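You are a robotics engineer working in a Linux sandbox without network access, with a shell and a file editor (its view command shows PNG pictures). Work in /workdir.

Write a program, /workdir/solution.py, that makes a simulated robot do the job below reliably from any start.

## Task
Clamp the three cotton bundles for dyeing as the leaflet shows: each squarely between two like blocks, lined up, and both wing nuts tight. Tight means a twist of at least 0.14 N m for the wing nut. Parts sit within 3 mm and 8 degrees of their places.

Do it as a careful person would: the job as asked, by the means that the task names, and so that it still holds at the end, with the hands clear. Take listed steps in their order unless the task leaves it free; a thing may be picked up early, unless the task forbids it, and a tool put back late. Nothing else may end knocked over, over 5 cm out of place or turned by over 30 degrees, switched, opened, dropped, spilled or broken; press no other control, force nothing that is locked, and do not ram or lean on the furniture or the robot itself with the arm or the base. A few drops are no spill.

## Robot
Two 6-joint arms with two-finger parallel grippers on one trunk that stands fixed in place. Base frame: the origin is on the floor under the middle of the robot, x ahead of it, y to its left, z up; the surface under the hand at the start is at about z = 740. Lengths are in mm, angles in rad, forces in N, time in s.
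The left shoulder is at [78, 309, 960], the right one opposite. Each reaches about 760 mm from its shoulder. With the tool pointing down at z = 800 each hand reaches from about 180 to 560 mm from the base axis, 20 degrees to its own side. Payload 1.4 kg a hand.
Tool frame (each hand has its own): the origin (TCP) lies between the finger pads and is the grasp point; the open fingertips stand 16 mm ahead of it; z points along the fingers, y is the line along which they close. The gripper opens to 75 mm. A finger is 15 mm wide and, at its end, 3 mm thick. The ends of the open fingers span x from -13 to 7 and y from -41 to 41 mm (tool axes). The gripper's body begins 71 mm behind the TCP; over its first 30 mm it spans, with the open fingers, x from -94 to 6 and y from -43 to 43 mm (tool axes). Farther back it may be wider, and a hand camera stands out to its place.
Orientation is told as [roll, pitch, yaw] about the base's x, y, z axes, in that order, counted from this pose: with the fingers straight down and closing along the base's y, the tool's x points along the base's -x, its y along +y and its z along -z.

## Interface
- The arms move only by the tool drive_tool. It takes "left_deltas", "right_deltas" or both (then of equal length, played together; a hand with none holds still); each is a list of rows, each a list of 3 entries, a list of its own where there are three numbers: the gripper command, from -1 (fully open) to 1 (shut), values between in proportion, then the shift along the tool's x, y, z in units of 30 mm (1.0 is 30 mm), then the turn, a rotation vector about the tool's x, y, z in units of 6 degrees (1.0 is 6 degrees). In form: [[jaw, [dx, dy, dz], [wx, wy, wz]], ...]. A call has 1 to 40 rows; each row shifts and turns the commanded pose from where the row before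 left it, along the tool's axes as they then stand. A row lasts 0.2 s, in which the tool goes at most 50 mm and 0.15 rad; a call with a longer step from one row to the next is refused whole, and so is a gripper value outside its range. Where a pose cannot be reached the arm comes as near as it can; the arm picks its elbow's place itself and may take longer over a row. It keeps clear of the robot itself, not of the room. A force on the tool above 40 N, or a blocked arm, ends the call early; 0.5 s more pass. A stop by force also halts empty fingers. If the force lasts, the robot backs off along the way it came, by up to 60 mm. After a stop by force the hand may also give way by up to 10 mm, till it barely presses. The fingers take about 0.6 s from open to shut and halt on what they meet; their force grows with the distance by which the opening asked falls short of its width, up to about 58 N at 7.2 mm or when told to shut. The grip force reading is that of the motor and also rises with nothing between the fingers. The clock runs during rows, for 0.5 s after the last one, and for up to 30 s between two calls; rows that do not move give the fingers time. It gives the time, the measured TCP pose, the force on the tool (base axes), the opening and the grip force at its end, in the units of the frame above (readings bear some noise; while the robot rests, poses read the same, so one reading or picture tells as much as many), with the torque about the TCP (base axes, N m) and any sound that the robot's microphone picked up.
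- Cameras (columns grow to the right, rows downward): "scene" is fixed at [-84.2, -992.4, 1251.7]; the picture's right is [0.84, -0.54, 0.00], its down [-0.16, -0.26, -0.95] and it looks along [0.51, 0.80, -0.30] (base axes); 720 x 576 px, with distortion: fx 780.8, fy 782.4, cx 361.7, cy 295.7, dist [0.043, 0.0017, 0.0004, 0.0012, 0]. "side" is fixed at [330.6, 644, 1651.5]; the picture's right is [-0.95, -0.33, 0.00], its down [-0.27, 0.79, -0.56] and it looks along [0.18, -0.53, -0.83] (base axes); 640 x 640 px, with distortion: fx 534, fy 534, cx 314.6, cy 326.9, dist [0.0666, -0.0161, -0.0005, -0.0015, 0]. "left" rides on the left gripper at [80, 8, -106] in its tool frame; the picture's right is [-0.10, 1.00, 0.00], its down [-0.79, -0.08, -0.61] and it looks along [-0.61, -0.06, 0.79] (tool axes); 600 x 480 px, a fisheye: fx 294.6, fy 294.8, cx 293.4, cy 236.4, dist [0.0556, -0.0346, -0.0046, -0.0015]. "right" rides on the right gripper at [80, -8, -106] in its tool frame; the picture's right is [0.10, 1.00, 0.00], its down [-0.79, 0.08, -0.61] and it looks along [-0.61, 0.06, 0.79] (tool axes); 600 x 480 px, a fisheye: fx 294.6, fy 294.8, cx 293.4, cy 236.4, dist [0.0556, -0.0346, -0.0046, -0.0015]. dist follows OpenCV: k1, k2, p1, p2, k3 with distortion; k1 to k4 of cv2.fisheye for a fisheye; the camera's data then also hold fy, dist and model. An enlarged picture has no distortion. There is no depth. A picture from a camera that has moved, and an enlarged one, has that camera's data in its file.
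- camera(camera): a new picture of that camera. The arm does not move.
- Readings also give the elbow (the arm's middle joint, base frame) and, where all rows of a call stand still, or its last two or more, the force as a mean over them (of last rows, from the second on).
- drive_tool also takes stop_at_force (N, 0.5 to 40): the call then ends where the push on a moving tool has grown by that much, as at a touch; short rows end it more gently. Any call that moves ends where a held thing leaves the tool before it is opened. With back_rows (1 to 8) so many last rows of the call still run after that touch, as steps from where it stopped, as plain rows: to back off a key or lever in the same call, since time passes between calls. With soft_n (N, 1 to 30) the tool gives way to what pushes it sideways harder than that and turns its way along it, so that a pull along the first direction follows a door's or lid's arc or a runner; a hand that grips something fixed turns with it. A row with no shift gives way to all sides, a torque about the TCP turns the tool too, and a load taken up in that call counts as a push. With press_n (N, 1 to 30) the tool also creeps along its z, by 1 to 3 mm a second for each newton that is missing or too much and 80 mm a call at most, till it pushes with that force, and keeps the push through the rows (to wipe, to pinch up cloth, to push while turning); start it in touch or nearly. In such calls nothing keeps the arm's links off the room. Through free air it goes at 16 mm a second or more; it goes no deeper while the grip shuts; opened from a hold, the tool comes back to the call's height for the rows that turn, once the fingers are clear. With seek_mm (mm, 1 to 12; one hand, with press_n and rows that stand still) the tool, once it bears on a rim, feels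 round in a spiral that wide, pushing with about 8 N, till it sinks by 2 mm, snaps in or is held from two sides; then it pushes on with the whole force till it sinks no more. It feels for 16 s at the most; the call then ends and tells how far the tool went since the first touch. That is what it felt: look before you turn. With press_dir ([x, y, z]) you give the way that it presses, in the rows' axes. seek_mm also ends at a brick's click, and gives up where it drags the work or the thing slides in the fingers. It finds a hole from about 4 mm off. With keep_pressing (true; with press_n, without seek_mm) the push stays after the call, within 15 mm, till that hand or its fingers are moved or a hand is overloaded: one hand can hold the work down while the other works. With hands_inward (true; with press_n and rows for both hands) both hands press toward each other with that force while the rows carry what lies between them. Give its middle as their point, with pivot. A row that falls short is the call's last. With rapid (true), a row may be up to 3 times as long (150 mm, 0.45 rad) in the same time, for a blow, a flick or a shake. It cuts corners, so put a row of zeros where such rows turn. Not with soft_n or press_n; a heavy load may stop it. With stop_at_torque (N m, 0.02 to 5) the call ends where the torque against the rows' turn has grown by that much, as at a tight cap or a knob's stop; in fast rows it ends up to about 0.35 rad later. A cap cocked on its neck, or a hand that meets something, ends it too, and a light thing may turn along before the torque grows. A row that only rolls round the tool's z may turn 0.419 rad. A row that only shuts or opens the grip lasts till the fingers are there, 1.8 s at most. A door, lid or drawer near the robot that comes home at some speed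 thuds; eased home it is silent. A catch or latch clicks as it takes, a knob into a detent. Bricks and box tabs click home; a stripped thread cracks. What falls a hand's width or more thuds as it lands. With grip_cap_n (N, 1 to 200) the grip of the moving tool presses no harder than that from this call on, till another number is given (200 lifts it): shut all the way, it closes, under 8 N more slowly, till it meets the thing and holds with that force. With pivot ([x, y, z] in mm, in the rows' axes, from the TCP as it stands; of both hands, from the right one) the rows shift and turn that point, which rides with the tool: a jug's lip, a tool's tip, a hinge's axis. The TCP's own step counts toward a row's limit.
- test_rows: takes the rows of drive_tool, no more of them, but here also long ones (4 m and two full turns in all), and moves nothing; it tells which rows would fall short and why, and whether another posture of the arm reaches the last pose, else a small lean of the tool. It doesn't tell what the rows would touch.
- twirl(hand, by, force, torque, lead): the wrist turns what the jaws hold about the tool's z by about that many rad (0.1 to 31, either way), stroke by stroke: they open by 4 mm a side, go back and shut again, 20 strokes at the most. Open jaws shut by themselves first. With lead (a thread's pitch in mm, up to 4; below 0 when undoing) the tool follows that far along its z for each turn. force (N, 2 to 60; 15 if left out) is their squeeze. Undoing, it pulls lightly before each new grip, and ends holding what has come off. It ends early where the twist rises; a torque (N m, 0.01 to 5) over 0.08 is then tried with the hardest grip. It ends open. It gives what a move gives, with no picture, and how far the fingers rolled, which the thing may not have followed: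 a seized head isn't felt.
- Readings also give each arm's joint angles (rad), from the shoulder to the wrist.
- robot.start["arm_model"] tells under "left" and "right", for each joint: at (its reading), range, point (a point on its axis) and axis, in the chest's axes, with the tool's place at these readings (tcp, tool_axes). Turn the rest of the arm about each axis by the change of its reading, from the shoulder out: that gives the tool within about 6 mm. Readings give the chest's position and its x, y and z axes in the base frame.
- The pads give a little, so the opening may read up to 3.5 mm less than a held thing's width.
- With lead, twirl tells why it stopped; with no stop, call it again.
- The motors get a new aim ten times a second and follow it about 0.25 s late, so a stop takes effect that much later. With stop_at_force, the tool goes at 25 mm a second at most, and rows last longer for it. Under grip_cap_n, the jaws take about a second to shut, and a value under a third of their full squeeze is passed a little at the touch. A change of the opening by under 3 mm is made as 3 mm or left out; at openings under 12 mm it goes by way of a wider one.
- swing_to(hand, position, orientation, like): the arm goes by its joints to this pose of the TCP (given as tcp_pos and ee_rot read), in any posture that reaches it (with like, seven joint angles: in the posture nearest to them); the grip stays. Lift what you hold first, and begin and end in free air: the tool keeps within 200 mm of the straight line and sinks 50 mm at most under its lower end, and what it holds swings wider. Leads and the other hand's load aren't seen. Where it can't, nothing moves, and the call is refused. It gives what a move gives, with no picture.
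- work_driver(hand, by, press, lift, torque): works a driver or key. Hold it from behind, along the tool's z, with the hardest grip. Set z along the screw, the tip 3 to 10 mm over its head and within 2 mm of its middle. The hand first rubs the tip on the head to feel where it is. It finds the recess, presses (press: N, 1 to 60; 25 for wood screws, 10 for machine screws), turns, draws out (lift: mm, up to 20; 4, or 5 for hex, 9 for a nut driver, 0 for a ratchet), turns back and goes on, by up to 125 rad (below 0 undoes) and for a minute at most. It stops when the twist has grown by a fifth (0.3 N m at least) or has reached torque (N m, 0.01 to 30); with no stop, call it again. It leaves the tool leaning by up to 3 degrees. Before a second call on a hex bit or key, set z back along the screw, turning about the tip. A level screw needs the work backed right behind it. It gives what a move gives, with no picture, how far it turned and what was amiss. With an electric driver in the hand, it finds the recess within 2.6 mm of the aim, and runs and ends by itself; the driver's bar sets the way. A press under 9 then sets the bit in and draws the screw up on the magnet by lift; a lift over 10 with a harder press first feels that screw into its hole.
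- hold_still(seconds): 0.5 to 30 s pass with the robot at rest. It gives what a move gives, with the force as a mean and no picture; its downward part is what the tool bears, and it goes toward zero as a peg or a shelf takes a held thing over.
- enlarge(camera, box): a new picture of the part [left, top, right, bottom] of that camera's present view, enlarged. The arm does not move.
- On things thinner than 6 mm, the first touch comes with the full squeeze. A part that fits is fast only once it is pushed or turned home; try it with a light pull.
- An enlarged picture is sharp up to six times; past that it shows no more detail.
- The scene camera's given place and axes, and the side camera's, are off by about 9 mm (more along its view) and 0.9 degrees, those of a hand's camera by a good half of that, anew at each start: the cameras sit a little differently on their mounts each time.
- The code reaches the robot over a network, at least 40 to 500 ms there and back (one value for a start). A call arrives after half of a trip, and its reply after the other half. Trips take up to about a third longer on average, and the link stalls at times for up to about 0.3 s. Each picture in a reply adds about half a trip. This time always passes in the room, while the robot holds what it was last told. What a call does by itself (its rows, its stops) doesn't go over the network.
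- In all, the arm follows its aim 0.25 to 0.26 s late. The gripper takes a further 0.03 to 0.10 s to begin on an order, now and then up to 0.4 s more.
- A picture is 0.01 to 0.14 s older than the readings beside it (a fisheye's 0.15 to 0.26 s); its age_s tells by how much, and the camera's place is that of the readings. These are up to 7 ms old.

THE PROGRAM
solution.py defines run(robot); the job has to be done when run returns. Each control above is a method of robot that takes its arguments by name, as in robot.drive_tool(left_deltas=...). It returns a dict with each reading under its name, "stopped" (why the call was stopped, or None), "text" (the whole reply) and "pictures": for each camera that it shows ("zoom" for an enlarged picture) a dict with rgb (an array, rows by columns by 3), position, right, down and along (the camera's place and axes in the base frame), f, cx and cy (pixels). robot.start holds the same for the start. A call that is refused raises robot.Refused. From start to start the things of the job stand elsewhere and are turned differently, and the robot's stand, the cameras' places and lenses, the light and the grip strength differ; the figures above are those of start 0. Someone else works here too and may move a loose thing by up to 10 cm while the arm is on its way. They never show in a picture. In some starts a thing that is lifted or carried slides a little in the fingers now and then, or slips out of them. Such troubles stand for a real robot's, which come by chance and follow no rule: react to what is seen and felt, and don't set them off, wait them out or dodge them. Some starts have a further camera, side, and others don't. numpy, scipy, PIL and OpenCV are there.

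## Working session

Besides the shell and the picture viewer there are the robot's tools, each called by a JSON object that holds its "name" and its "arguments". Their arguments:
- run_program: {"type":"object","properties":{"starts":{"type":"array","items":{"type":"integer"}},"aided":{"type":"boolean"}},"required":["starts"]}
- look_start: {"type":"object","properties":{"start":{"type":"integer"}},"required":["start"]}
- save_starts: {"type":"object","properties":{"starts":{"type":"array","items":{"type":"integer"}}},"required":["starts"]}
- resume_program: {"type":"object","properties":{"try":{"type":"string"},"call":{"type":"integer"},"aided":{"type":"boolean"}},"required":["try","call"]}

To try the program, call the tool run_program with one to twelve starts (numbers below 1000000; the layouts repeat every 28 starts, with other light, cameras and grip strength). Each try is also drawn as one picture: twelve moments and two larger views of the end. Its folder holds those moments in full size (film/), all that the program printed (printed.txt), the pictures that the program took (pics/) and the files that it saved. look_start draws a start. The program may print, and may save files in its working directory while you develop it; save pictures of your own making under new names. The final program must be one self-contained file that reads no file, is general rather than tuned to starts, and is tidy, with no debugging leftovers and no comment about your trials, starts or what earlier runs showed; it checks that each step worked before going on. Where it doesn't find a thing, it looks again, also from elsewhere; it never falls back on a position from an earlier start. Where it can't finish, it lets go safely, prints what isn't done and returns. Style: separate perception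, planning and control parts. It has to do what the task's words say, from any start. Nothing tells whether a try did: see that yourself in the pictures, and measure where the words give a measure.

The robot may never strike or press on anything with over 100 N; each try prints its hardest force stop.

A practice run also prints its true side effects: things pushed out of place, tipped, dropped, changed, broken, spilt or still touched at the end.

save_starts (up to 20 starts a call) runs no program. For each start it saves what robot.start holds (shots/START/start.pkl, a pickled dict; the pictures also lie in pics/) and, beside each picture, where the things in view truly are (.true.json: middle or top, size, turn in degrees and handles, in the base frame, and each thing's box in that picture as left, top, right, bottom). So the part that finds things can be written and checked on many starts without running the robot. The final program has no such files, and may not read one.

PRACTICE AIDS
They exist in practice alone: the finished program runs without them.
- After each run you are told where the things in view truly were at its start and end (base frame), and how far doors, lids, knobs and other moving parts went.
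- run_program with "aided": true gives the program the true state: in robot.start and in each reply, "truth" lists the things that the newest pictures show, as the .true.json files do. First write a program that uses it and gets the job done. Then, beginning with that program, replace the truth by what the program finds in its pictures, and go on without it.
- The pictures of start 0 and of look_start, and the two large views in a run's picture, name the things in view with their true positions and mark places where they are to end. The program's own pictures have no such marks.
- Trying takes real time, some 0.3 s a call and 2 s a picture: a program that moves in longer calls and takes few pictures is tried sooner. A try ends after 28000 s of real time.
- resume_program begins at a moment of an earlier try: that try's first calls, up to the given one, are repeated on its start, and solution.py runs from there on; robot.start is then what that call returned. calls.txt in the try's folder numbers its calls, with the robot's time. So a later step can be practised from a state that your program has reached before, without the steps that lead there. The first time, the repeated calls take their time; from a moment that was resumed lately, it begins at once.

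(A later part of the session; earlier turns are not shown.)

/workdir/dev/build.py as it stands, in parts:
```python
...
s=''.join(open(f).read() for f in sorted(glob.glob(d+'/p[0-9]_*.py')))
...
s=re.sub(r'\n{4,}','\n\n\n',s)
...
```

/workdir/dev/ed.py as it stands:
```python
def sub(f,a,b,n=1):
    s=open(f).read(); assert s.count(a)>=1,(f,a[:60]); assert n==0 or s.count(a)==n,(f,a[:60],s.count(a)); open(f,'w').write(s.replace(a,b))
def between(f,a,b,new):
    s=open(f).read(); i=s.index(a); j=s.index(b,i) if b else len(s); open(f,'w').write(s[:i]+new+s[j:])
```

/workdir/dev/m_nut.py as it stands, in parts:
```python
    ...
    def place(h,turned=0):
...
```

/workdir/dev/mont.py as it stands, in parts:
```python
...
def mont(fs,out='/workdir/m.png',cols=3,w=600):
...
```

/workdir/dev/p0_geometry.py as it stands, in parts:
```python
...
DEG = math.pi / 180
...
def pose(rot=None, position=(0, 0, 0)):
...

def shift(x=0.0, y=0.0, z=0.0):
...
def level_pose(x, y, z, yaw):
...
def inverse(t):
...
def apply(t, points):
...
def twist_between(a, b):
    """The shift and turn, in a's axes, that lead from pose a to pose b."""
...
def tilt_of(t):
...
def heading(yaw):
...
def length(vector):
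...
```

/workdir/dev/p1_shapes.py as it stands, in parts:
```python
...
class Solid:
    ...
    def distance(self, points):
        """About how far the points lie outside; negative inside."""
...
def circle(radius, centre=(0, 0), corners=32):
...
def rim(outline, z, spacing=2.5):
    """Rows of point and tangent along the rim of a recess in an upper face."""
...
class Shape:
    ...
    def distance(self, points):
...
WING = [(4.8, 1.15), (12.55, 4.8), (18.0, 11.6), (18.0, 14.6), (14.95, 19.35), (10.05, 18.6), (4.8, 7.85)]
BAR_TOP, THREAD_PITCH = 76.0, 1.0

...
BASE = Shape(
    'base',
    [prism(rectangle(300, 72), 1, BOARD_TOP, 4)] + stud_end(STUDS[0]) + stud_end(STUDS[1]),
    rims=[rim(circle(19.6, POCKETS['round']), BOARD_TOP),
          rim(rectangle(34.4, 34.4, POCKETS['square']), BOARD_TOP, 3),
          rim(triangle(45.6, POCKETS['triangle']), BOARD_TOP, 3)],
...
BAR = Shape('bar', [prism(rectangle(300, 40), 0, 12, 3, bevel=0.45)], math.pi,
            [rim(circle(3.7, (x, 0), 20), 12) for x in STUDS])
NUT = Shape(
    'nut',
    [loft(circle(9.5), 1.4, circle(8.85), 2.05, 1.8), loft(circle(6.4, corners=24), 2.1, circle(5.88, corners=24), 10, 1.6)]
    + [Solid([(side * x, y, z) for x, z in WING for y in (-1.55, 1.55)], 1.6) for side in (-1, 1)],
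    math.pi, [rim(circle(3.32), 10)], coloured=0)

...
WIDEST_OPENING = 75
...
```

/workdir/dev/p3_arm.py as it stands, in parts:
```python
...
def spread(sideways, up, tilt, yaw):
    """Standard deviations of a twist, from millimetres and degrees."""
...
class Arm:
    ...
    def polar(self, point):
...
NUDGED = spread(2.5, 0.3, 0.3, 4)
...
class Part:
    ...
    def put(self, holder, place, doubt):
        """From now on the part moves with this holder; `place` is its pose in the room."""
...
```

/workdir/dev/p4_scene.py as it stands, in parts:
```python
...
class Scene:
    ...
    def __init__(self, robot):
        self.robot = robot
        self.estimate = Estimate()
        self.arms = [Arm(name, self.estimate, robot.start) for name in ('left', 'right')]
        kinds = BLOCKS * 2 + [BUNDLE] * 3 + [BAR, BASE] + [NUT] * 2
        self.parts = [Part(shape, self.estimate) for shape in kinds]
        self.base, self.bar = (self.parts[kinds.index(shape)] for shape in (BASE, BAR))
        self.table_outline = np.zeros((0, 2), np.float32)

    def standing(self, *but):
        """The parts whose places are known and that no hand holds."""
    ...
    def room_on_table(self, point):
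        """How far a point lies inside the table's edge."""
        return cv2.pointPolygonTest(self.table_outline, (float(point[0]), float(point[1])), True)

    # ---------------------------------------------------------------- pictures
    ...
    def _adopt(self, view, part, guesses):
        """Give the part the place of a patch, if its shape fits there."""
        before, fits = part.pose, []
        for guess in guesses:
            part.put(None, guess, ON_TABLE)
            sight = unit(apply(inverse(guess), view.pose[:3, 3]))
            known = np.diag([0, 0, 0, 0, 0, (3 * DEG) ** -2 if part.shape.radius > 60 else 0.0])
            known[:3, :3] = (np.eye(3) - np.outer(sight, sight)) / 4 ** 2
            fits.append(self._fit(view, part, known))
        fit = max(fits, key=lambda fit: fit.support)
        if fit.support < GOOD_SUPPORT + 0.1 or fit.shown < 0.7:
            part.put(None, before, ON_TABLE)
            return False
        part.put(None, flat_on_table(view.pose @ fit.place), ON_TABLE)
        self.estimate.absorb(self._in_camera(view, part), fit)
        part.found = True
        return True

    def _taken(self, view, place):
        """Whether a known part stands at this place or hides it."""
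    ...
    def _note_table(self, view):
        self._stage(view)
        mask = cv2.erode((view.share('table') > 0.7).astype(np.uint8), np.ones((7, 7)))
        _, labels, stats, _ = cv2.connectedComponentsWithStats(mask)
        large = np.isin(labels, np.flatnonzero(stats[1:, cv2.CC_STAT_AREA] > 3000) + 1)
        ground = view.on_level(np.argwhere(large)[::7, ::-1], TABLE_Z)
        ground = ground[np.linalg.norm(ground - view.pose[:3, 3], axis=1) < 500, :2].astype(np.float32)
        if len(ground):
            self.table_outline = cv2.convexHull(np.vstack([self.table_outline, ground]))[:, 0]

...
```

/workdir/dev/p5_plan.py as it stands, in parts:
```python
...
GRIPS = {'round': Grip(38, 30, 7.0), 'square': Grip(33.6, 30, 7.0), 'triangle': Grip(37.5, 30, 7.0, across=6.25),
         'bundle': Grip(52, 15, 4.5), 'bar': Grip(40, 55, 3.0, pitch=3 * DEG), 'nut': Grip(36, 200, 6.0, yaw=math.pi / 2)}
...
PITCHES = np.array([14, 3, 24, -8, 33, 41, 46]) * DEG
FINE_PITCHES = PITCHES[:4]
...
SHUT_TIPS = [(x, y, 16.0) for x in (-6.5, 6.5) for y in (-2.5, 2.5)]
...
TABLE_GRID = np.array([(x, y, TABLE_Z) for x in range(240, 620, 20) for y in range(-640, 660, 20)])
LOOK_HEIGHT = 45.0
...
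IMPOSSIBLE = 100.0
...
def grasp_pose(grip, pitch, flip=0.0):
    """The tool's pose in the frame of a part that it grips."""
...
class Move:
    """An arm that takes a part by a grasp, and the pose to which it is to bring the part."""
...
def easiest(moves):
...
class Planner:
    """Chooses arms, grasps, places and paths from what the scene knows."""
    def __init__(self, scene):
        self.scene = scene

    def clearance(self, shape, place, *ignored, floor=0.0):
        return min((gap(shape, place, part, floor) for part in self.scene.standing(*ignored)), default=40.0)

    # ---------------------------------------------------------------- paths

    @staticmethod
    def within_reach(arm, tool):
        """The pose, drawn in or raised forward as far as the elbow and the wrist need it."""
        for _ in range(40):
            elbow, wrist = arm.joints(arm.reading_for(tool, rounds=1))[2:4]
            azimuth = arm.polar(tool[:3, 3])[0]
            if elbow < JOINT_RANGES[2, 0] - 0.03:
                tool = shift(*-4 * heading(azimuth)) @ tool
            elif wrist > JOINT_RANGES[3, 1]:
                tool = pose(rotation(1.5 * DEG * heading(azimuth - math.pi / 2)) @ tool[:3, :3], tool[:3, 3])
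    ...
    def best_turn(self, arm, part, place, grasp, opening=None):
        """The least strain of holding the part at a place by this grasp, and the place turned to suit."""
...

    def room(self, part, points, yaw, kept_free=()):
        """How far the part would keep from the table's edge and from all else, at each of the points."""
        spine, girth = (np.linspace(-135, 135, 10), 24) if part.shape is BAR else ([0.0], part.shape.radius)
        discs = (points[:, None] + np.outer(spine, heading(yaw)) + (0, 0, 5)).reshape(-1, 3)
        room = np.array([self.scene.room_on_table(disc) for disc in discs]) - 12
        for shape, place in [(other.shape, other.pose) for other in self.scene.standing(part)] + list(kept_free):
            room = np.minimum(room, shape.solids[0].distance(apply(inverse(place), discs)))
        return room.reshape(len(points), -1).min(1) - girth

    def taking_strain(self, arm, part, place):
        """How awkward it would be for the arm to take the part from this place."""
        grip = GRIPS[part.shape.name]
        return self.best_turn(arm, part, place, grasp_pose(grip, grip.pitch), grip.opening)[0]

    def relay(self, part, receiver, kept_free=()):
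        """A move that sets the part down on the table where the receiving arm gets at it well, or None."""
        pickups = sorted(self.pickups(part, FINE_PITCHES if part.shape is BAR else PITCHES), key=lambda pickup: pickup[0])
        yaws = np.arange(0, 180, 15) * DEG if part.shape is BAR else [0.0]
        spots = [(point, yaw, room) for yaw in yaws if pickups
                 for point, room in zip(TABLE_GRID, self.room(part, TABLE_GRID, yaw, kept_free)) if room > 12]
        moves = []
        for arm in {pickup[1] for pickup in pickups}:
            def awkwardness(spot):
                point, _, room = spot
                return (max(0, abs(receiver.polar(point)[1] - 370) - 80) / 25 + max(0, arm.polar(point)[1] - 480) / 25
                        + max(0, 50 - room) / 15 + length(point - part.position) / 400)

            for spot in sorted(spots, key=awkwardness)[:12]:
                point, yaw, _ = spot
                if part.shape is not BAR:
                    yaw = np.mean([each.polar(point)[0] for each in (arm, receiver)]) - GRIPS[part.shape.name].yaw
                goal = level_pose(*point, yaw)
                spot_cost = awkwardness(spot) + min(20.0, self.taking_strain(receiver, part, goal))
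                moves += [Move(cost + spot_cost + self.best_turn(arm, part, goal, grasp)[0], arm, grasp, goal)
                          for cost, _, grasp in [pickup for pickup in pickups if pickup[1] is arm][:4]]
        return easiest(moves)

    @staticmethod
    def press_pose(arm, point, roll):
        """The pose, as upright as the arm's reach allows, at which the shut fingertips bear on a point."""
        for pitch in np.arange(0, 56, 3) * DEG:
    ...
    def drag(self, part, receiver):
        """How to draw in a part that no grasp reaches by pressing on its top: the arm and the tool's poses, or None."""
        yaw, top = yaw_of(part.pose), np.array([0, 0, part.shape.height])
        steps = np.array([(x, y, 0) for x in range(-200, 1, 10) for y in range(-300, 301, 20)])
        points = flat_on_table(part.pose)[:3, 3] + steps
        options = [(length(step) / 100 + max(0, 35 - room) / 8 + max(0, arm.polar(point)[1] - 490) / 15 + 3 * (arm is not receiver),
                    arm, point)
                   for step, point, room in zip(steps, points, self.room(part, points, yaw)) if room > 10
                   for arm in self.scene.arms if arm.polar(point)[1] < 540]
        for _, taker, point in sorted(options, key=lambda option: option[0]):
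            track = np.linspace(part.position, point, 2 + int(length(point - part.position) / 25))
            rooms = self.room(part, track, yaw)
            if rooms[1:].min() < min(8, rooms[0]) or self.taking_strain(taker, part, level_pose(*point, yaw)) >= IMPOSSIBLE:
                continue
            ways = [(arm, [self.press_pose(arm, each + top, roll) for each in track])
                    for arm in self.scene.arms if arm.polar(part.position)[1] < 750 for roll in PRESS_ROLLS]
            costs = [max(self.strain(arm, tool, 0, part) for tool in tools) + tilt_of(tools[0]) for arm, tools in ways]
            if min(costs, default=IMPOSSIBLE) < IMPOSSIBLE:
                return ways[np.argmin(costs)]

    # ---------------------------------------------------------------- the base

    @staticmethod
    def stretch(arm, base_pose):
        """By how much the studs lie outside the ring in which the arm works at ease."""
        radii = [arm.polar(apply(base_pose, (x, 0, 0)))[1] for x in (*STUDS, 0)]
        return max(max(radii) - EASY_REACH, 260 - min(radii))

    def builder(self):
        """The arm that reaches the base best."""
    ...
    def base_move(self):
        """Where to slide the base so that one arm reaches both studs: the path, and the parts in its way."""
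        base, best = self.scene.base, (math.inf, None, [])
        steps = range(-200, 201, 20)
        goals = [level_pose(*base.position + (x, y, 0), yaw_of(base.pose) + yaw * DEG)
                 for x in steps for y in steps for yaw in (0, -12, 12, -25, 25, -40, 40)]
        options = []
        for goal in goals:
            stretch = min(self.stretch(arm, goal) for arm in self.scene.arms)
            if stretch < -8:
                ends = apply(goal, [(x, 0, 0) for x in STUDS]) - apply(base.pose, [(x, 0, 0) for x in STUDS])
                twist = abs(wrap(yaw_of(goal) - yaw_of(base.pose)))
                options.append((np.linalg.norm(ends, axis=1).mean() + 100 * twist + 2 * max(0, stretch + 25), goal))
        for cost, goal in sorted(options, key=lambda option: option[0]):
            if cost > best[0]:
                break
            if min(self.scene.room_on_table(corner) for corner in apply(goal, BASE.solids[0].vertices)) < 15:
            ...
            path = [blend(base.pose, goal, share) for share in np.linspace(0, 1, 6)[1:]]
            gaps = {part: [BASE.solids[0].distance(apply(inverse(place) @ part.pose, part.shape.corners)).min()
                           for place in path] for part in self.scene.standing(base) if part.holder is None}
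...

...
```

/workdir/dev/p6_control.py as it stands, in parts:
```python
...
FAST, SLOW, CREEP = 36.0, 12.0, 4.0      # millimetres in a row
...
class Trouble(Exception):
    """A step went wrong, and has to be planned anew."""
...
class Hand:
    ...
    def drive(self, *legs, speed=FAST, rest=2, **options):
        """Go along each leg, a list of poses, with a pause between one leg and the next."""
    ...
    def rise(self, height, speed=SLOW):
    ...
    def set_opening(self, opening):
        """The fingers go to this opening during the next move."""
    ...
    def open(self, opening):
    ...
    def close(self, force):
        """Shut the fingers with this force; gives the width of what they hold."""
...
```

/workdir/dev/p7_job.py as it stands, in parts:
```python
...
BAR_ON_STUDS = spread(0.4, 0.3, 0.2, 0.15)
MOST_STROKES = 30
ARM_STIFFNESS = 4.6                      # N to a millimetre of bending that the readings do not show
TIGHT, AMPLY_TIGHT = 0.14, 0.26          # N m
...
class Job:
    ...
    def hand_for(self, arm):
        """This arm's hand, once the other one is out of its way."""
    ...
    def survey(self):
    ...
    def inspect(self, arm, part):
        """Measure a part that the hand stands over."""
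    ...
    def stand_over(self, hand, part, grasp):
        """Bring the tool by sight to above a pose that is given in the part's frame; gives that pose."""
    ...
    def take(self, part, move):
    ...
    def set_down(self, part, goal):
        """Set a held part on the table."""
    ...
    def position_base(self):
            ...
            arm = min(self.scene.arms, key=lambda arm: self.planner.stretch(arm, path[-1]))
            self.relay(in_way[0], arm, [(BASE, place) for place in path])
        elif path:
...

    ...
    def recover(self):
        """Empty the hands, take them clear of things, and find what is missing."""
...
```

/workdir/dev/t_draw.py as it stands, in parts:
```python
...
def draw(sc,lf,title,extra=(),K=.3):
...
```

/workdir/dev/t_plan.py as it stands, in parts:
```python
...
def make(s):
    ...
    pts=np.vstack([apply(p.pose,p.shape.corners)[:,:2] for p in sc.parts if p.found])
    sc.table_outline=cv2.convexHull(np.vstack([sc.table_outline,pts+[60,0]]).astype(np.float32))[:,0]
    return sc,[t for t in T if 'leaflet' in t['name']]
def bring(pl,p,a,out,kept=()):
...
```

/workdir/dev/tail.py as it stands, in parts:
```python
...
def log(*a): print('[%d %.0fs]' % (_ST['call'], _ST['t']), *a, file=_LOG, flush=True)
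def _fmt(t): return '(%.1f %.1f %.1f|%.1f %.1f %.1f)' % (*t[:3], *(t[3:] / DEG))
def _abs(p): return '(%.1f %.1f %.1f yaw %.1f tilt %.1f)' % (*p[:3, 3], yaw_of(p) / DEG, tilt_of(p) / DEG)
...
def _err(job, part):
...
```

View /workdir/m.png

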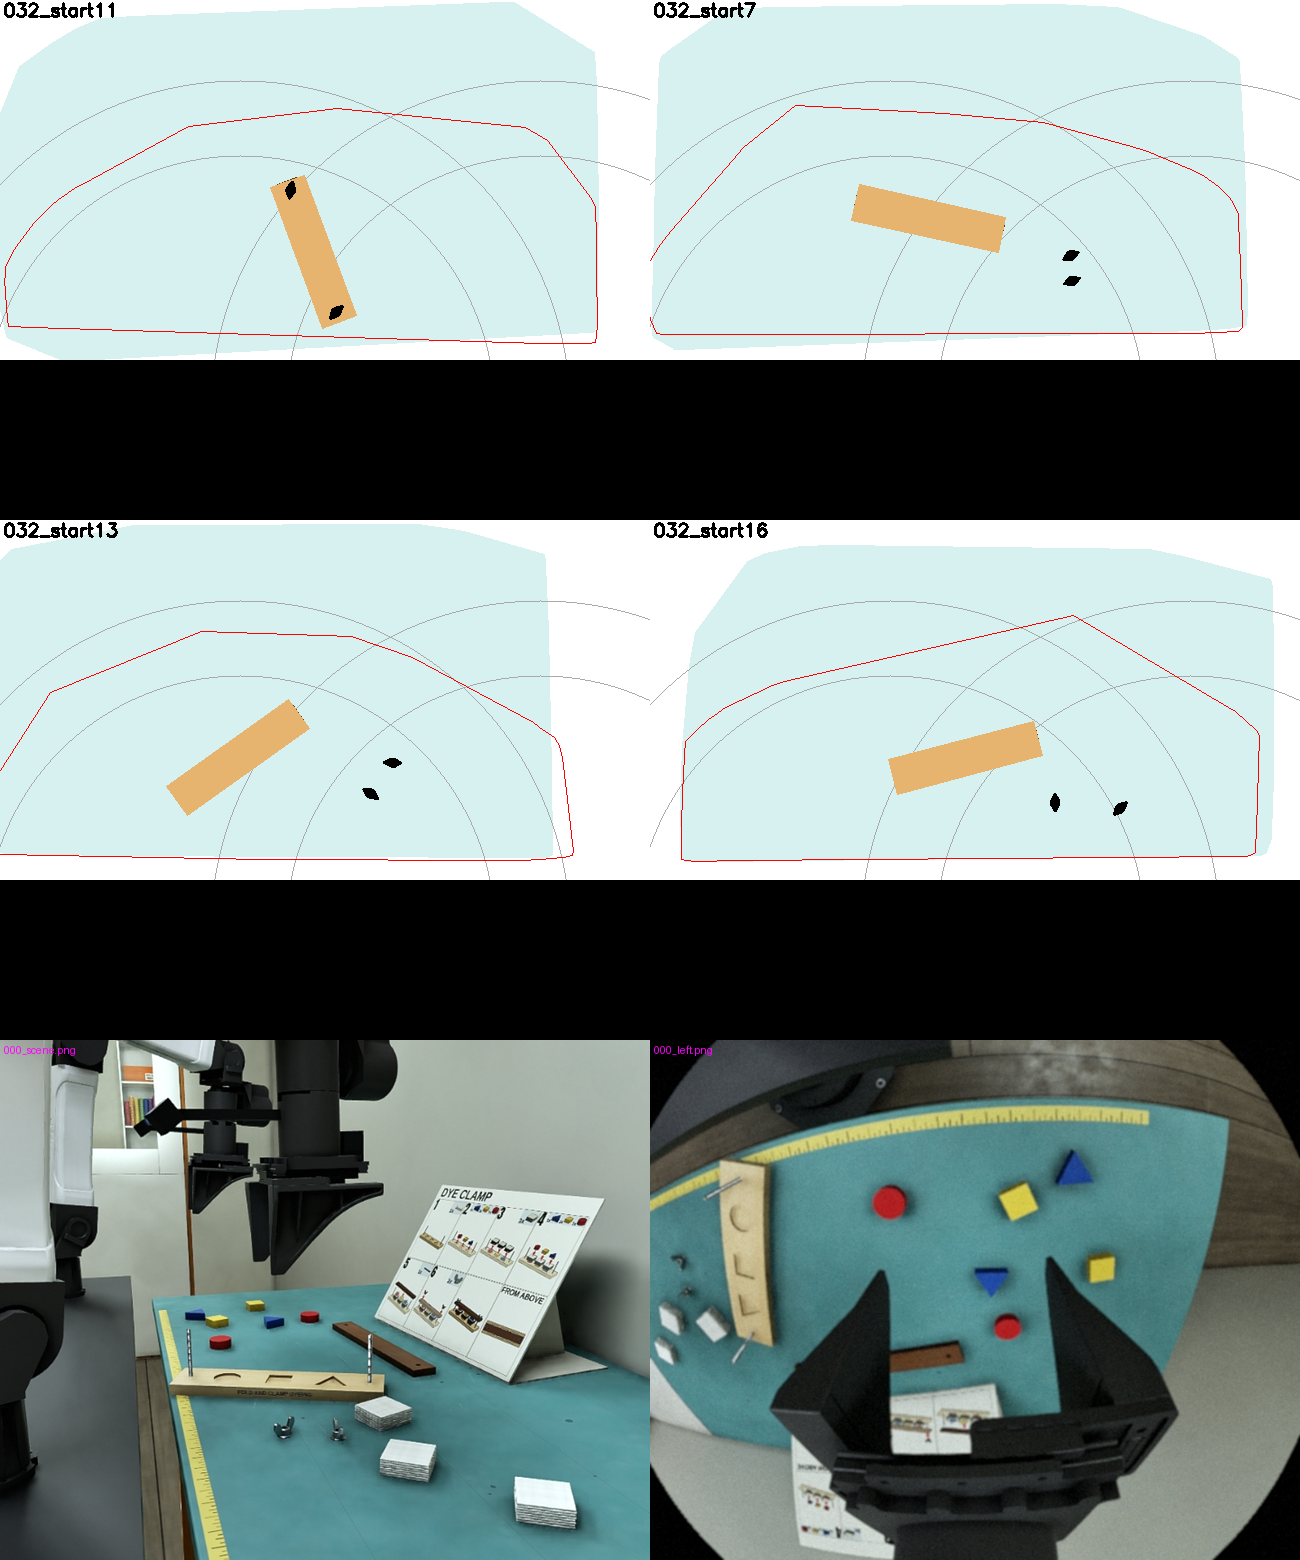

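```bash
cd /workdir/dev && export OMP_NUM_THREADS=1 OPENBLAS_NUM_THREADS=1 && python - <<'E'
from ed import *
sub('p4_scene.py',"axis=1) < 500, :2]","axis=1) < 410, :2]")
sub('p4_scene.py','''        self.table_outline = np.zeros((0, 2), np.float32)
''','''        self.table_outline = np.zeros((0, 2), np.float32)
        self.table_depth = 0.0
''')
sub('p4_scene.py','''        """How far a point lies inside the table's edge."""
        return cv2.pointPolygonTest(self.table_outline, (float(point[0]), float(point[1])), True)
''','''        """How far a point lies inside the table's edge, and short of the leaflet that stands behind the parts."""
        inside = cv2.pointPolygonTest(self.table_outline, (float(point[0]), float(point[1])), True)
        return min(inside, self.table_depth - point[0])
''')
sub('p4_scene.py','''        part.found = True
        return True
''','''        part.found = True
        self.table_depth = max(self.table_depth, apply(part.pose, part.shape.corners)[:, 0].max() + 25)
        return True
''')
between('p5_plan.py','    def room(self','    @staticmethod\n    def press_pose','''    def room(self, part, points, yaw, kept_free=()):
        """At each of the points, how far the part would keep from all else, and from the table's edge."""
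        spine, girth = (np.linspace(-135, 135, 10), 24) if part.shape is BAR else ([0.0], part.shape.radius)
        discs = points[:, None] + np.outer(spine, heading(yaw)) + (0, 0, 5)
        others = [(other.shape, other.pose) for other in self.scene.standing(part)] + list(kept_free)
        rooms = [shape.solids[0].distance(apply(inverse(place), discs)).min(1) for shape, place in others]
        inside = [min(map(self.scene.room_on_table, row[[0, -1]])) for row in discs]
        return np.min(rooms, axis=0) - girth, np.array(inside) - girth

    def spots(self, part, points, yaw, kept_free=()):
        """Those of the points at which the part may stand, each with the room that it has there."""
        rooms, inside = self.room(part, points, yaw, kept_free)
        return [(point, room) for point, room in zip(points, np.minimum(rooms, inside - 10)) if room > 10]

    def taking_strain(self, arm, part, place):
        """How awkward it would be for the arm to take the part from this place."""
        grip = GRIPS[part.shape.name]
        return min(self.best_turn(arm, part, place, grasp_pose(grip, pitch), grip.opening)[0] for pitch in FINE_PITCHES[:3])

    def relay(self, part, receiver, kept_free=()):
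        """A move that sets the part down on the table where the receiving arm gets at it well, or None."""
        pickups = sorted(self.pickups(part, FINE_PITCHES if part.shape is BAR else PITCHES), key=lambda pickup: pickup[0])
        yaws = np.arange(0, 180, 15) * DEG if part.shape is BAR else [0.0]
        options = [(max(0, abs(receiver.polar(point)[1] - 370) - 80) / 25 + max(0, arm.polar(point)[1] - 480) / 50
                    + max(0, 50 - room) / 15 + length(point - part.position) / 400, arm, point, yaw)
                   for yaw in yaws if pickups for point, room in self.spots(part, TABLE_GRID, yaw, kept_free)
                   for arm in {pickup[1] for pickup in pickups}]
        moves = []
        for awkwardness, arm, point, yaw in sorted(options, key=lambda option: option[0])[:150]:
            if moves and awkwardness > easiest(moves).cost - 1:
                break
            if part.shape is not BAR:
                yaw = np.mean([each.polar(point)[0] for each in (arm, receiver)]) - GRIPS[part.shape.name].yaw
            goal = level_pose(*point, yaw)
            awkwardness += self.taking_strain(receiver, part, goal)
            moves += [Move(cost + awkwardness + self.best_turn(arm, part, goal, grasp)[0], arm, grasp, goal)
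                      for cost, _, grasp in [pickup for pickup in pickups if pickup[1] is arm][:4] if awkwardness < IMPOSSIBLE]
            moves = [move for move in moves if move.cost < IMPOSSIBLE]
        return easiest(moves)

''')
sub('p5_plan.py','''        options = [(length(step) / 100 + max(0, 35 - room) / 8 + max(0, arm.polar(point)[1] - 490) / 15 + 3 * (arm is not receiver),
                    arm, point)
                   for step, point, room in zip(steps, points, self.room(part, points, yaw)) if room > 10
                   for arm in self.scene.arms if arm.polar(point)[1] < 540]
''','''        options = [(length(point - part.position) / 100 + max(0, 35 - room) / 8 + max(0, arm.polar(point)[1] - 490) / 15
                    + 3 * (arm is not receiver), arm, point)
                   for point, room in self.spots(part, points, yaw) for arm in self.scene.arms if arm.polar(point)[1] < 560]
''')
sub('p5_plan.py',"rooms = self.room(part, track, yaw)\n","rooms = self.room(part, track, yaw)[0]\n")
sub('p5_plan.py',"part.pose, part.shape.corners)).min()","part.pose, part.shape.points)).min()")
sub('t_plan.py',"""    sc.table_outline=cv2.convexHull(np.vstack([sc.table_outline,pts+[60,0]]).astype(np.float32))[:,0]
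""","""    o=np.vstack([sc.table_outline,pts]); lo,hi=o.min(0),o.max(0); sc.table_depth=pts[:,0].max()+25
    sc.table_outline=np.float32([(lo[0]+8,lo[1]),(850,lo[1]),(850,max(hi[1],lo[1]+1100)),(lo[0]+8,max(hi[1],lo[1]+1100))])
""")
E
(python t_plan.py $(seq 0 2 27) > /tmp/a.txt 2>&1 &  python t_plan.py $(seq 1 2 27) > /tmp/b.txt 2>&1; wait); cat /tmp/a.txt /tmp/b.txt | sort -n
```

```text
0 stretch 51 -> [-60  40] 0 [] left left | bar~r[-130  -40] tilt24 roll-85(0s) bar>r[480   0]165(1s) moves 6 8s
1 stretch 98 -> [-120   20] 0 ['bundle', 'bundle'] right right | bar~l[-40   0] tilt3 roll85(0s) bar>l[320 120]90(1s) moves 7 9s
2 stretch 83 -> [-80   0] -40 [] left left | bar~l[-160   80] tilt45 roll0(1s) moves 3 7s
3 stretch 34 -> [-60  20] 0 [] left left | bar~l[-150  120] tilt26 roll85(0s) moves 5 5s
4 stretch 52 -> [-60  20] -12 [] right left | bundle~l[-180  140] tilt54 roll0(1s) bar~l[-160    0] tilt29 roll-86(0s) moves 4 6s
5 stretch -88 left | moves 0 3s
6 stretch -20 left | bar~l[ -90 -300] tilt11 roll85(1s) bar>r[400   0]119(1s) moves 5 6s
7 stretch -58 left | moves 1 3s
8 stretch 54 -> [-59   0] -24 [] right left | bar~r[-110   60] tilt26 roll0(0s) moves 1 5s
9 stretch -58 left | moves 0 4s
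10 stretch 24 -> [-19  20] -11 [] left left | bar~l[-170  300] tilt29 roll0(0s) moves 5 9s
11 stretch 32 -> [19 20] 40 [] left left | moves 1 4s
12 stretch 105 -> [-100   39] -12 ['triangle'] right left | moves 3 6s
13 stretch 26 -> [20 20] -12 [] left left | moves 0 4s
14 stretch 46 -> [-60   0] -12 ['bundle'] left left | bar~l[-50 260] tilt39 roll0(1s) moves 1 6s
15 stretch 52 -> [-60  20] -12 [] right left | bar~l[-70  20] tilt11 roll-85(0s) moves 3 5s
16 stretch -5 left | moves 0 3s
17 stretch 43 -> [-40   0] -11 [] left left | square~l[-140  -80] tilt39 roll0(0s) bar~l[-130   80] tilt21 roll85(0s) moves 6 5s
18 stretch 95 -> [-60   0] -39 [] right left | bar~l[-80 180] tilt14 roll85(0s) moves 4 5s
19 stretch 0 -> [-20   0] 0 [] left left | bar~l[ -90 -160] tilt42 roll0(1s) moves 3 5s
20 stretch 70 -> [ 0 59] -40 [] left left | bar~l[-60 199] tilt29 roll0(1s) moves 2 6s
21 stretch -24 left | moves 0 3s
22 stretch -40 left | bar~l[-50 -20] tilt8 roll85(0s) moves 3 4s
23 stretch 107 -> [ -80 -180] -40 ['bundle', 'bundle', 'bundle', 'nut', 'nut'] left right | nut~r[  0 -60] tilt0 roll-82(0s) moves 2 12s
24 stretch 103 -> [ -19 -200] -40 ['bundle', 'bundle', 'nut'] left right | bundle~r[-100 -120] tilt21 roll-85(0s) bar~l[-160   20] tilt29 roll86(1s) moves 7 8s
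25 stretch 115 -> [-100   60] -12 ['round', 'round'] right left | square~l[-160  -40] tilt42 roll0(0s) bar~l[-110   60] tilt21 roll-85(0s) moves 6 7s
26 stretch 16 -> [-20  40] 24 ['triangle'] left left | moves 1 5s
27 stretch 58 -> [-60  19] -12 ['bundle'] right left | bar~r[ -90 -120] tilt21 roll-85(1s) moves 3 8s
```

```bash
cd /workdir/dev && export OMP_NUM_THREADS=1 OPENBLAS_NUM_THREADS=1 && python - <<'E'
from t_draw import *
sc,lf=make(23); pl=Planner(sc); path,way=pl.base_move(); kept=[(BASE,q) for q in path]; a=sc.arms[1]
for p in way:
    m=pl.relay(p,a,kept); print(p.shape.name,p.position, m and (m.arm.name,m.goal[:2,3],round(m.cost,1)), len(list(pl.pickups(p,PITCHES))), len(pl.spots(p,TABLE_GRID,0,kept)))
    if m: p.put(None,m.goal,NUDGED)
mont([draw(sc,lf,23,kept,K=.6)],cols=1,w=780)
E
```

```text
bundle [583.  -3. 740.] ('right', array([ 380., -220.]), np.float64(1.6)) 4 182
bundle [ 478. -151.  740.] ('right', array([ 420., -300.]), np.float64(2.6)) 10 143
bundle [ 501. -225.  740.] ('right', array([ 540., -280.]), np.float64(1.4)) 7 144
nut [484. -78. 740.] ('right', array([ 340., -140.]), np.float64(1.8)) 11 288
nut [307. -72. 740.] ('right', array([300., -80.]), np.float64(2.1)) 10 276
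```

View /workdir/m.png

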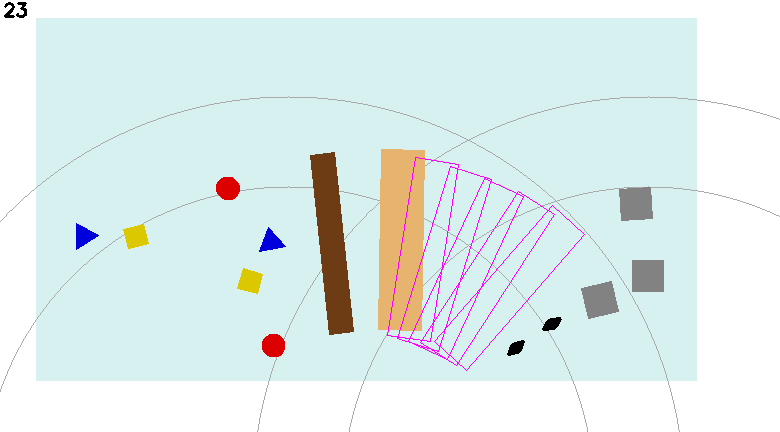

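```bash
cd /workdir/dev && export OMP_NUM_THREADS=1 OPENBLAS_NUM_THREADS=1 && cat tail.py && cat m_nuts.py && python - <<'E'
from ed import *
sub('p1_shapes.py',"BAR_TOP, THREAD_PITCH = 76.0, 1.0","BAR_TOP, HUB_TOP, THREAD_PITCH = 76.0, 10.0, 1.0")
sub('p1_shapes.py',"circle(5.88, corners=24), 10, 1.6)]","circle(5.88, corners=24), HUB_TOP, 1.6)]")
sub('p1_shapes.py',"[rim(circle(3.32), 10)]","[rim(circle(3.32), HUB_TOP)]")
sub('p5_plan.py',"np.array([0, 0, part.shape.height])","np.array([0, 0, HUB_TOP if part.shape is NUT else part.shape.height])")
between('p7_job.py','    def relay(self','    # ---------------------------------------------------------------- the base','''    def draw_in(self, part, arm, tools):
        """Press on the part's top with the shut fingers, and draw it along."""
        hand, planned = self.hand_for(arm), part.position
        hand.set_opening(GRIPS[part.shape.name].opening)
        self.stand_over(hand, part, inverse(part.pose) @ tools[0])
        tools = [shift(*part.position - planned) @ tool for tool in tools]
        hand.close(20)
        hand.drive([shift(z=8) @ tools[0]], speed=SLOW, rest=1)
        with contextlib.suppress(Trouble):
            hand.drive(*([shift(z=-PRESS_DEPTH) @ tool for tool in leg] for leg in (tools[:1], tools[1:])), speed=2 * CREEP)
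        log('  dragged', hand.reply[arm.name + '_force'], _fmt(twist_between(pose(None, tools[-1][:3, 3]), pose(None, arm.pose[:3, 3]))))
        step = apply(arm.pose, SHUT_TIPS).mean(0) - apply(tools[0], SHUT_TIPS).mean(0)
        part.put(None, shift(*step[:2]) @ part.pose, spread(8, 0.3, 0.3, 10))
        hand.rise(2 * LOOK_HEIGHT)
        hand.open(WIDEST_OPENING)
        self.inspect(arm, part)

    def bring(self, part, receiver, kept_free=()):
        """Bring a part to where the receiving arm can take it, or a step nearer to that."""
        if move := self.planner.relay(part, receiver, kept_free):
            self.take(part, move)
            self.set_down(part, move.goal)
        elif way := self.planner.drag(part, receiver):
            self.draw_in(part, *way)
        else:
            raise Trouble(f'no way to move the {part.shape.name}')

''')
sub('p7_job.py',"self.relay(","self.bring(",0)
sub('p7_job.py',"MOST_STROKES = 30\n","PRESS_DEPTH = 5.0\nMOST_STROKES = 30\n")
E
cat > m_drag.py <<'E'
def main(job):
    job.survey()
    sc=job.scene
    far=sorted([p for p in sc.parts if p.shape is not BASE and p.shape is not NUT],key=lambda p:-min(a.polar(p.position)[1] for a in sc.arms))
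    for p in far[:3]:
        way=job.planner.drag(p,job.planner.builder())
        if way is None: log('no drag for',p.shape.name); continue
        log('drag',p.shape.name,_abs(p.pose),way[0].name,'tilt',tilt_of(way[1][0])/DEG,'by',way[1][-1][:3,3]-way[1][0][:3,3])
        try: job.draw_in(p,*way)
        except Trouble as t: log('TROUBLE',t); job.recover()
        log('now',_abs(p.pose),_err(job,p))
E
cat lg.sh
```

```text
# ---------------------------------------------------------------- development only
import pickle as _pickle, time as _time, traceback as _tb
np.set_printoptions(precision=1, suppress=True, linewidth=200)
_LOG = open('log.txt', 'w'); _FITS = []; _ST = dict(call=0, truth=None, t=0)
def log(*a): print('[%d %.0fs]' % (_ST['call'], _ST['t']), *a, file=_LOG, flush=True)
def _fmt(t): return '(%.1f %.1f %.1f|%.1f %.1f %.1f)' % (*t[:3], *(t[3:] / DEG))
def _abs(p): return '(%.1f %.1f %.1f yaw %.1f tilt %.1f)' % (*p[:3, 3], yaw_of(p) / DEG, tilt_of(p) / DEG)
class _Proxy:
    def __init__(s, robot): s._r = robot; s.start = robot.start; s.Refused = robot.Refused
    def __getattr__(s, name):
        def call(**k):
            _ST['call'] += 1
            try: r = getattr(s._r, name)(**k)
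            except Exception as e: log('REFUSED', name, e); raise
            if r.get('truth'): _ST['truth'] = r['truth']
            if 'time' in r: _ST['t'] = r['time']
            if name not in ('camera', 'enlarge'):
                h = 'left' if 'left_deltas' in k or k.get('hand') == 'left' else 'right'
                o = {a: b for a, b in k.items() if 'deltas' not in a}
                log(name, h, len(k.get(h + '_deltas', [])), o or '', r.get(h + '_tcp_pos'), 'F', r.get(h + '_mean force') or r.get(h + '_force'), 'T', r.get(h + '_wrist_torque'), 'w', r.get(h + '_grip_width'), r.get(h + '_gripper_force'), r['stopped'] or '',
                    *[l for l in r['text'].split('\n') if (':' not in l[:26] and 'joints allow' not in l) or 'sound' in l.lower() or 'heard' in l.lower()][:3])
            return r
        return call
def _true(part):
    T = _ST['truth']
    if not T: return None
    if isinstance(T, dict): T = T['things']
    c = [t for t in T if part.shape.name in t['name'].split()]
    if not c: return None
    t = min(c, key=lambda t: length(np.array(t['centre'][:2]) - part.position[:2]))
    z = t['foot_top_z'][0] if not t.get('tilt') or part.shape is BASE else t['centre'][2] - part.shape.height / 2
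    return level_pose(*t['centre'][:2], z, t['yaw'] * DEG), t.get('tilt', 0)
def _err(job, part):
    t = _true(part)
    if t is None: return ''
    d = part.position - t[0][:3, 3]; out = 'err %s %.1f' % (d, wrap(yaw_of(part.pose) - yaw_of(t[0]), part.shape.symmetry) / DEG)
    b = _true(job.base)
    if b is not None and part is not job.base and part.holder is not None:
        a = inverse(job.base.pose) @ part.pose; c = inverse(b[0]) @ t[0]
        out = 'onbase est %s true %s %s' % (_abs(a), _abs(c), t[1])
    return out
_match = match
def match(view, shape, expected, doubt):
    fit = _match(view, shape, expected, doubt)
    nm = lambda s: s.name if s.name != 'finger' else round(np.abs(s.corners[:, 1]).min() * 2)
    _FITS.append(dict(call=getattr(view, 'call', 0), shape=nm(shape), expected=expected, doubt=doubt, screens=[(nm(s), p, m) for s, p, m in view.screens], place=fit.place, support=fit.support, shown=fit.shown))
    return fit
def _wrap(cls, name, after):
    f = getattr(cls, name)
    def g(self, *a, **k):
        r = f(self, *a, **k); after(self, r, *a); return r
    setattr(cls, name, g)
_wrap(Scene, '_view', lambda s, v, *a: setattr(v, 'call', _ST['call']))
def _m(tag):
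    def after(s, ok, view, part, *a):
        f = _FITS[-1]
        log(' ', tag, '#%d' % (len(_FITS) - 1), part.shape.name, s.parts.index(part), 'OK' if ok else 'FAIL', 'sup %.2f shown %.2f d %.0f' % (f['support'], f['shown'], length(f['place'][:3, 3])), _fmt(twist_between(f['expected'], f['place'])), _err(s, part) if ok else '')
    return after
_wrap(Scene, 'measure', _m('measure')); _wrap(Scene, '_adopt', _m('adopt'))
_wrap(Scene, 'calibrate_camera', lambda s, ok, arm: log('calibrate', arm.calibrated, '%.2f' % max(f['support'] for f in _FITS[-7:]), _fmt(twist_between(np.eye(4), arm.mount.value))))
def _state(job):
    s = job.scene; H = [None, s.base] + s.arms
    return dict(cov=s.estimate.covariance.copy(), values=[u.value for u in s.estimate.unknowns], parts=[(H.index(p.holder), p.found) for p in s.parts], table=s.table_outline,
                arms=[(a.read, a.lens, a.opening, job.hands[a].jaw) for a in s.arms], slots=[s.parts.index(x.part) if x.part else None for x in getattr(job, 'slots', [])],
                lenses={a.name: {k: v for k, v in job.scene.robot.start['pictures'][a.name].items() if k != 'rgb'} for a in s.arms}, call=_ST['call'])
def _restore(job, st):
    s = job.scene; H = [None, s.base] + s.arms
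    s.estimate.covariance[:] = st['cov']; s.table_outline = st['table']
    for u, v in zip(s.estimate.unknowns, st['values']): u.value = v
    for p, (h, f) in zip(s.parts, st['parts']): p.holder, p.found = H[h], f
    for a, (r, l, o, j) in zip(s.arms, st['arms']): a.read, a.lens, a.opening, job.hands[a].jaw = r, l, o, j
    for x, i in zip(getattr(job, 'slots', []), st['slots']): x.part = None if i is None else s.parts[i]
def checkpoint(job, tag):
    _pickle.dump(_state(job), open('state_%04d.pkl' % _ST['call'], 'wb')); log('CHECKPOINT', tag)
def report(job):
    for a in job.scene.arms: log(a.name, 'errors', a.errors.value[:12] / DEG, a.errors.value[12:])
    for i, p in enumerate(job.scene.parts): log(i, p.shape.name, _abs(p.pose) if p.found else 'MISSING')
def _trace(name):
    if not hasattr(Job, name): return
    f = getattr(Job, name)
    def g(self, *a, **k):
        d = lambda x: '%s%d' % (x.shape.name, self.scene.parts.index(x)) if isinstance(x, Part) else getattr(x, 'label', None) or (x.arm.name if hasattr(x, 'arm') else '')
        if name in CHECKPOINTS: checkpoint(self, name + ' ' + ' '.join(map(d, a)))
        else: log('>', name, *map(d, a))
        try: return f(self, *a, **k)
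        except Trouble as e: log('TROUBLE in', name, e); raise
    setattr(Job, name, g)
CHECKPOINTS = ['fill', 'position_base', 'screw_down', 'tighten', 'rake']
for _n in CHECKPOINTS + ['survey', 'take', 'set_down', 'recover', 'relay', 'slide_base', 'insert', 'start_nut', 'fit_bar']: _trace(_n)
RESUME = None; MAIN = None
def run(robot):
    px = _Proxy(robot); t0 = _time.process_time()
    if RESUME:
        st = _pickle.loads(__import__('base64').b64decode(RESUME)); _ST['call'] = st['call']
        px.start = dict(robot.start, pictures={k: dict(v, rgb=np.zeros((480, 600, 3))) for k, v in st['lenses'].items()})
    job = Job(px)
    if RESUME: _restore(job, st)
    try: MAIN(job) if MAIN else job.run()
    except Exception: log(_tb.format_exc()); print(_tb.format_exc().strip().split("\n")[-1])
    report(job); checkpoint(job, 'end'); _pickle.dump(_FITS, open('fits.pkl', 'wb'))
    print('calls', _ST['call'], 'sim', _ST['t'], 'cpu %.0f' % (_time.process_time() - t0), 'missing', [p.shape.name for p in job.scene.parts if not p.found])
def main(job):
    for slot in job.slots[-2:]:
        if slot.part is None: job.persist(slot.label,job.fill,slot)
    for slot in job.slots[-2:]: job.persist(slot.label,job.tighten,slot)
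#!/bin/bash
# lg.sh RUN [from] [to] : short log
f=$(ls -d /workdir/runs/$1* | head -1)/log.txt
awk -v a=${2:-0} -v b=${3:-99999} '/^\[/{n=substr($1,2)+0} n>=a&&n<=b' $f | grep -E "${4:-CHECKPOINT|TROUBLE|> |line_up|down|sits|FAIL|REFUSED|Error|stop|reach}" | cut -c1-${5:-170}
```

```bash
cd /workdir/dev && python - <<'E'
from ed import *
sub('tail.py',"table=s.table_outline,","table=s.table_outline, depth=s.table_depth,")
sub('tail.py',"s.table_outline = st['table']","s.table_outline = st['table']; s.table_depth = st.get('depth', 660)")
sub('tail.py',"'tighten', 'rake']","'tighten', 'draw_in']")
sub('tail.py',"'relay', 'slide_base'","'bring', 'slide_base'")
E
python build.py main=m_drag.py
```

```text
2132 lines
```

{"name": "run_program", "arguments": {"starts": [4,2], "aided": true}}

```text
start 4: the program ran to its end; ended at 107 s after 40 calls; force stops 0; side effects: none; picture: runs/034_start4/film.png
truly, at the start (base frame, mm): dye clamp base middle [475.0, 152.0, 784.0], turned -74.0 degrees; round resist block middle [421.0, 408.0, 748.0], turned -65.0 degrees; round resist block middle [487.0, 374.0, 748.0], turned -110.0 degrees; folded cotton bundle middle [708.0, 17.0, 750.0], turned -122.0 degrees; square resist block middle [398.0, 480.0, 748.0], turned 69.0 degrees; square resist block middle [574.0, 513.0, 748.0], turned -88.0 degrees; folded cotton bundle middle [612.0, -104.0, 750.0], turned -14.0 degrees; triangle resist block middle [470.0, 595.0, 748.0], turned -88.0 degrees; triangle resist block middle [623.0, 329.0, 748.0], turned -105.0 degrees; folded cotton bundle middle [557.0, -210.0, 750.0], turned -127.0 degrees; clamp bar middle [701.0, 370.0, 746.0], turned 86.0 degrees; wing nut middle [418.0, -95.0, 750.0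], turned -155.0 degrees; wing nut middle [467.0, -147.0, 750.0], turned -55.0 degrees
truly, at the end (base frame, mm): dye clamp base middle [475.0, 152.0, 784.0], turned -74.0 degrees; round resist block middle [421.0, 408.0, 748.0], turned -65.0 degrees; round resist block middle [487.0, 374.0, 748.0], turned -110.0 degrees; folded cotton bundle middle [708.0, 17.0, 750.0], turned -122.0 degrees; square resist block middle [398.0, 480.0, 748.0], turned 69.0 degrees; square resist block middle [574.0, 513.0, 748.0], turned -88.0 degrees; folded cotton bundle middle [525.0, -69.0, 750.0], turned -7.0 degrees; triangle resist block middle [470.0, 595.0, 748.0], turned -88.0 degrees; triangle resist block middle [623.0, 329.0, 748.0], turned -105.0 degrees; folded cotton bundle middle [557.0, -210.0, 750.0], turned -127.0 degrees; clamp bar middle [701.0, 370.0, 746.0], turned 86.0 degrees; wing nut middle [418.0, -95.0, 750.0], turned -155.0 degrees; wing nut middle [467.0, -147.0, 750.0], turned -55.0 degrees
calls 40 sim 106.9 cpu 22 missing []

start 2: the program ran to its end; ended at 94 s after 39 calls; force stops 0; side effects: none; picture: runs/034_start2/film.png
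truly, at the start (base frame, mm): dye clamp base middle [468.0, 145.0, 784.0], turned 136.0 degrees; round resist block middle [365.0, 339.0, 748.0], turned -174.0 degrees; round resist block middle [571.0, 455.0, 748.0], turned 18.0 degrees; folded cotton bundle middle [523.0, -58.0, 750.0], turned -61.0 degrees; square resist block middle [554.0, 311.0, 748.0], turned -95.0 degrees; square resist block middle [591.0, 520.0, 748.0], turned -85.0 degrees; folded cotton bundle middle [601.0, -213.0, 750.0], turned -115.0 degrees; triangle resist block middle [444.0, 534.0, 748.0], turned -47.0 degrees; triangle resist block middle [471.0, 381.0, 748.0], turned 76.0 degrees; folded cotton bundle middle [470.0, -299.0, 750.0], turned -88.0 degrees; clamp bar middle [687.0, 72.0, 746.0], turned -72.0 degrees; wing nut middle [392.0, -53.0, 750.0], turned -131.0 degrees; wing nut middle [456.0, -185.0, 750.0], turned -92.0 degrees
truly, at the end (base frame, mm): dye clamp base middle [468.0, 145.0, 784.0], turned 136.0 degrees; round resist block middle [365.0, 339.0, 748.0], turned -174.0 degrees; round resist block middle [571.0, 455.0, 748.0], turned 18.0 degrees; folded cotton bundle middle [523.0, -58.0, 750.0], turned -61.0 degrees; square resist block middle [554.0, 311.0, 748.0], turned -95.0 degrees; square resist block middle [560.0, 514.0, 748.0], turned -86.0 degrees; folded cotton bundle middle [579.0, -244.0, 750.0], turned -118.0 degrees; triangle resist block middle [444.0, 534.0, 748.0], turned -47.0 degrees; triangle resist block middle [471.0, 381.0, 748.0], turned 76.0 degrees; folded cotton bundle middle [470.0, -299.0, 750.0], turned -88.0 degrees; clamp bar middle [687.0, 72.0, 746.0], turned -72.0 degrees; wing nut middle [392.0, -53.0, 750.0],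 turned -131.0 degrees; wing nut middle [456.0, -185.0, 750.0], turned -92.0 degrees
calls 39 sim 93.8 cpu 20 missing []
```

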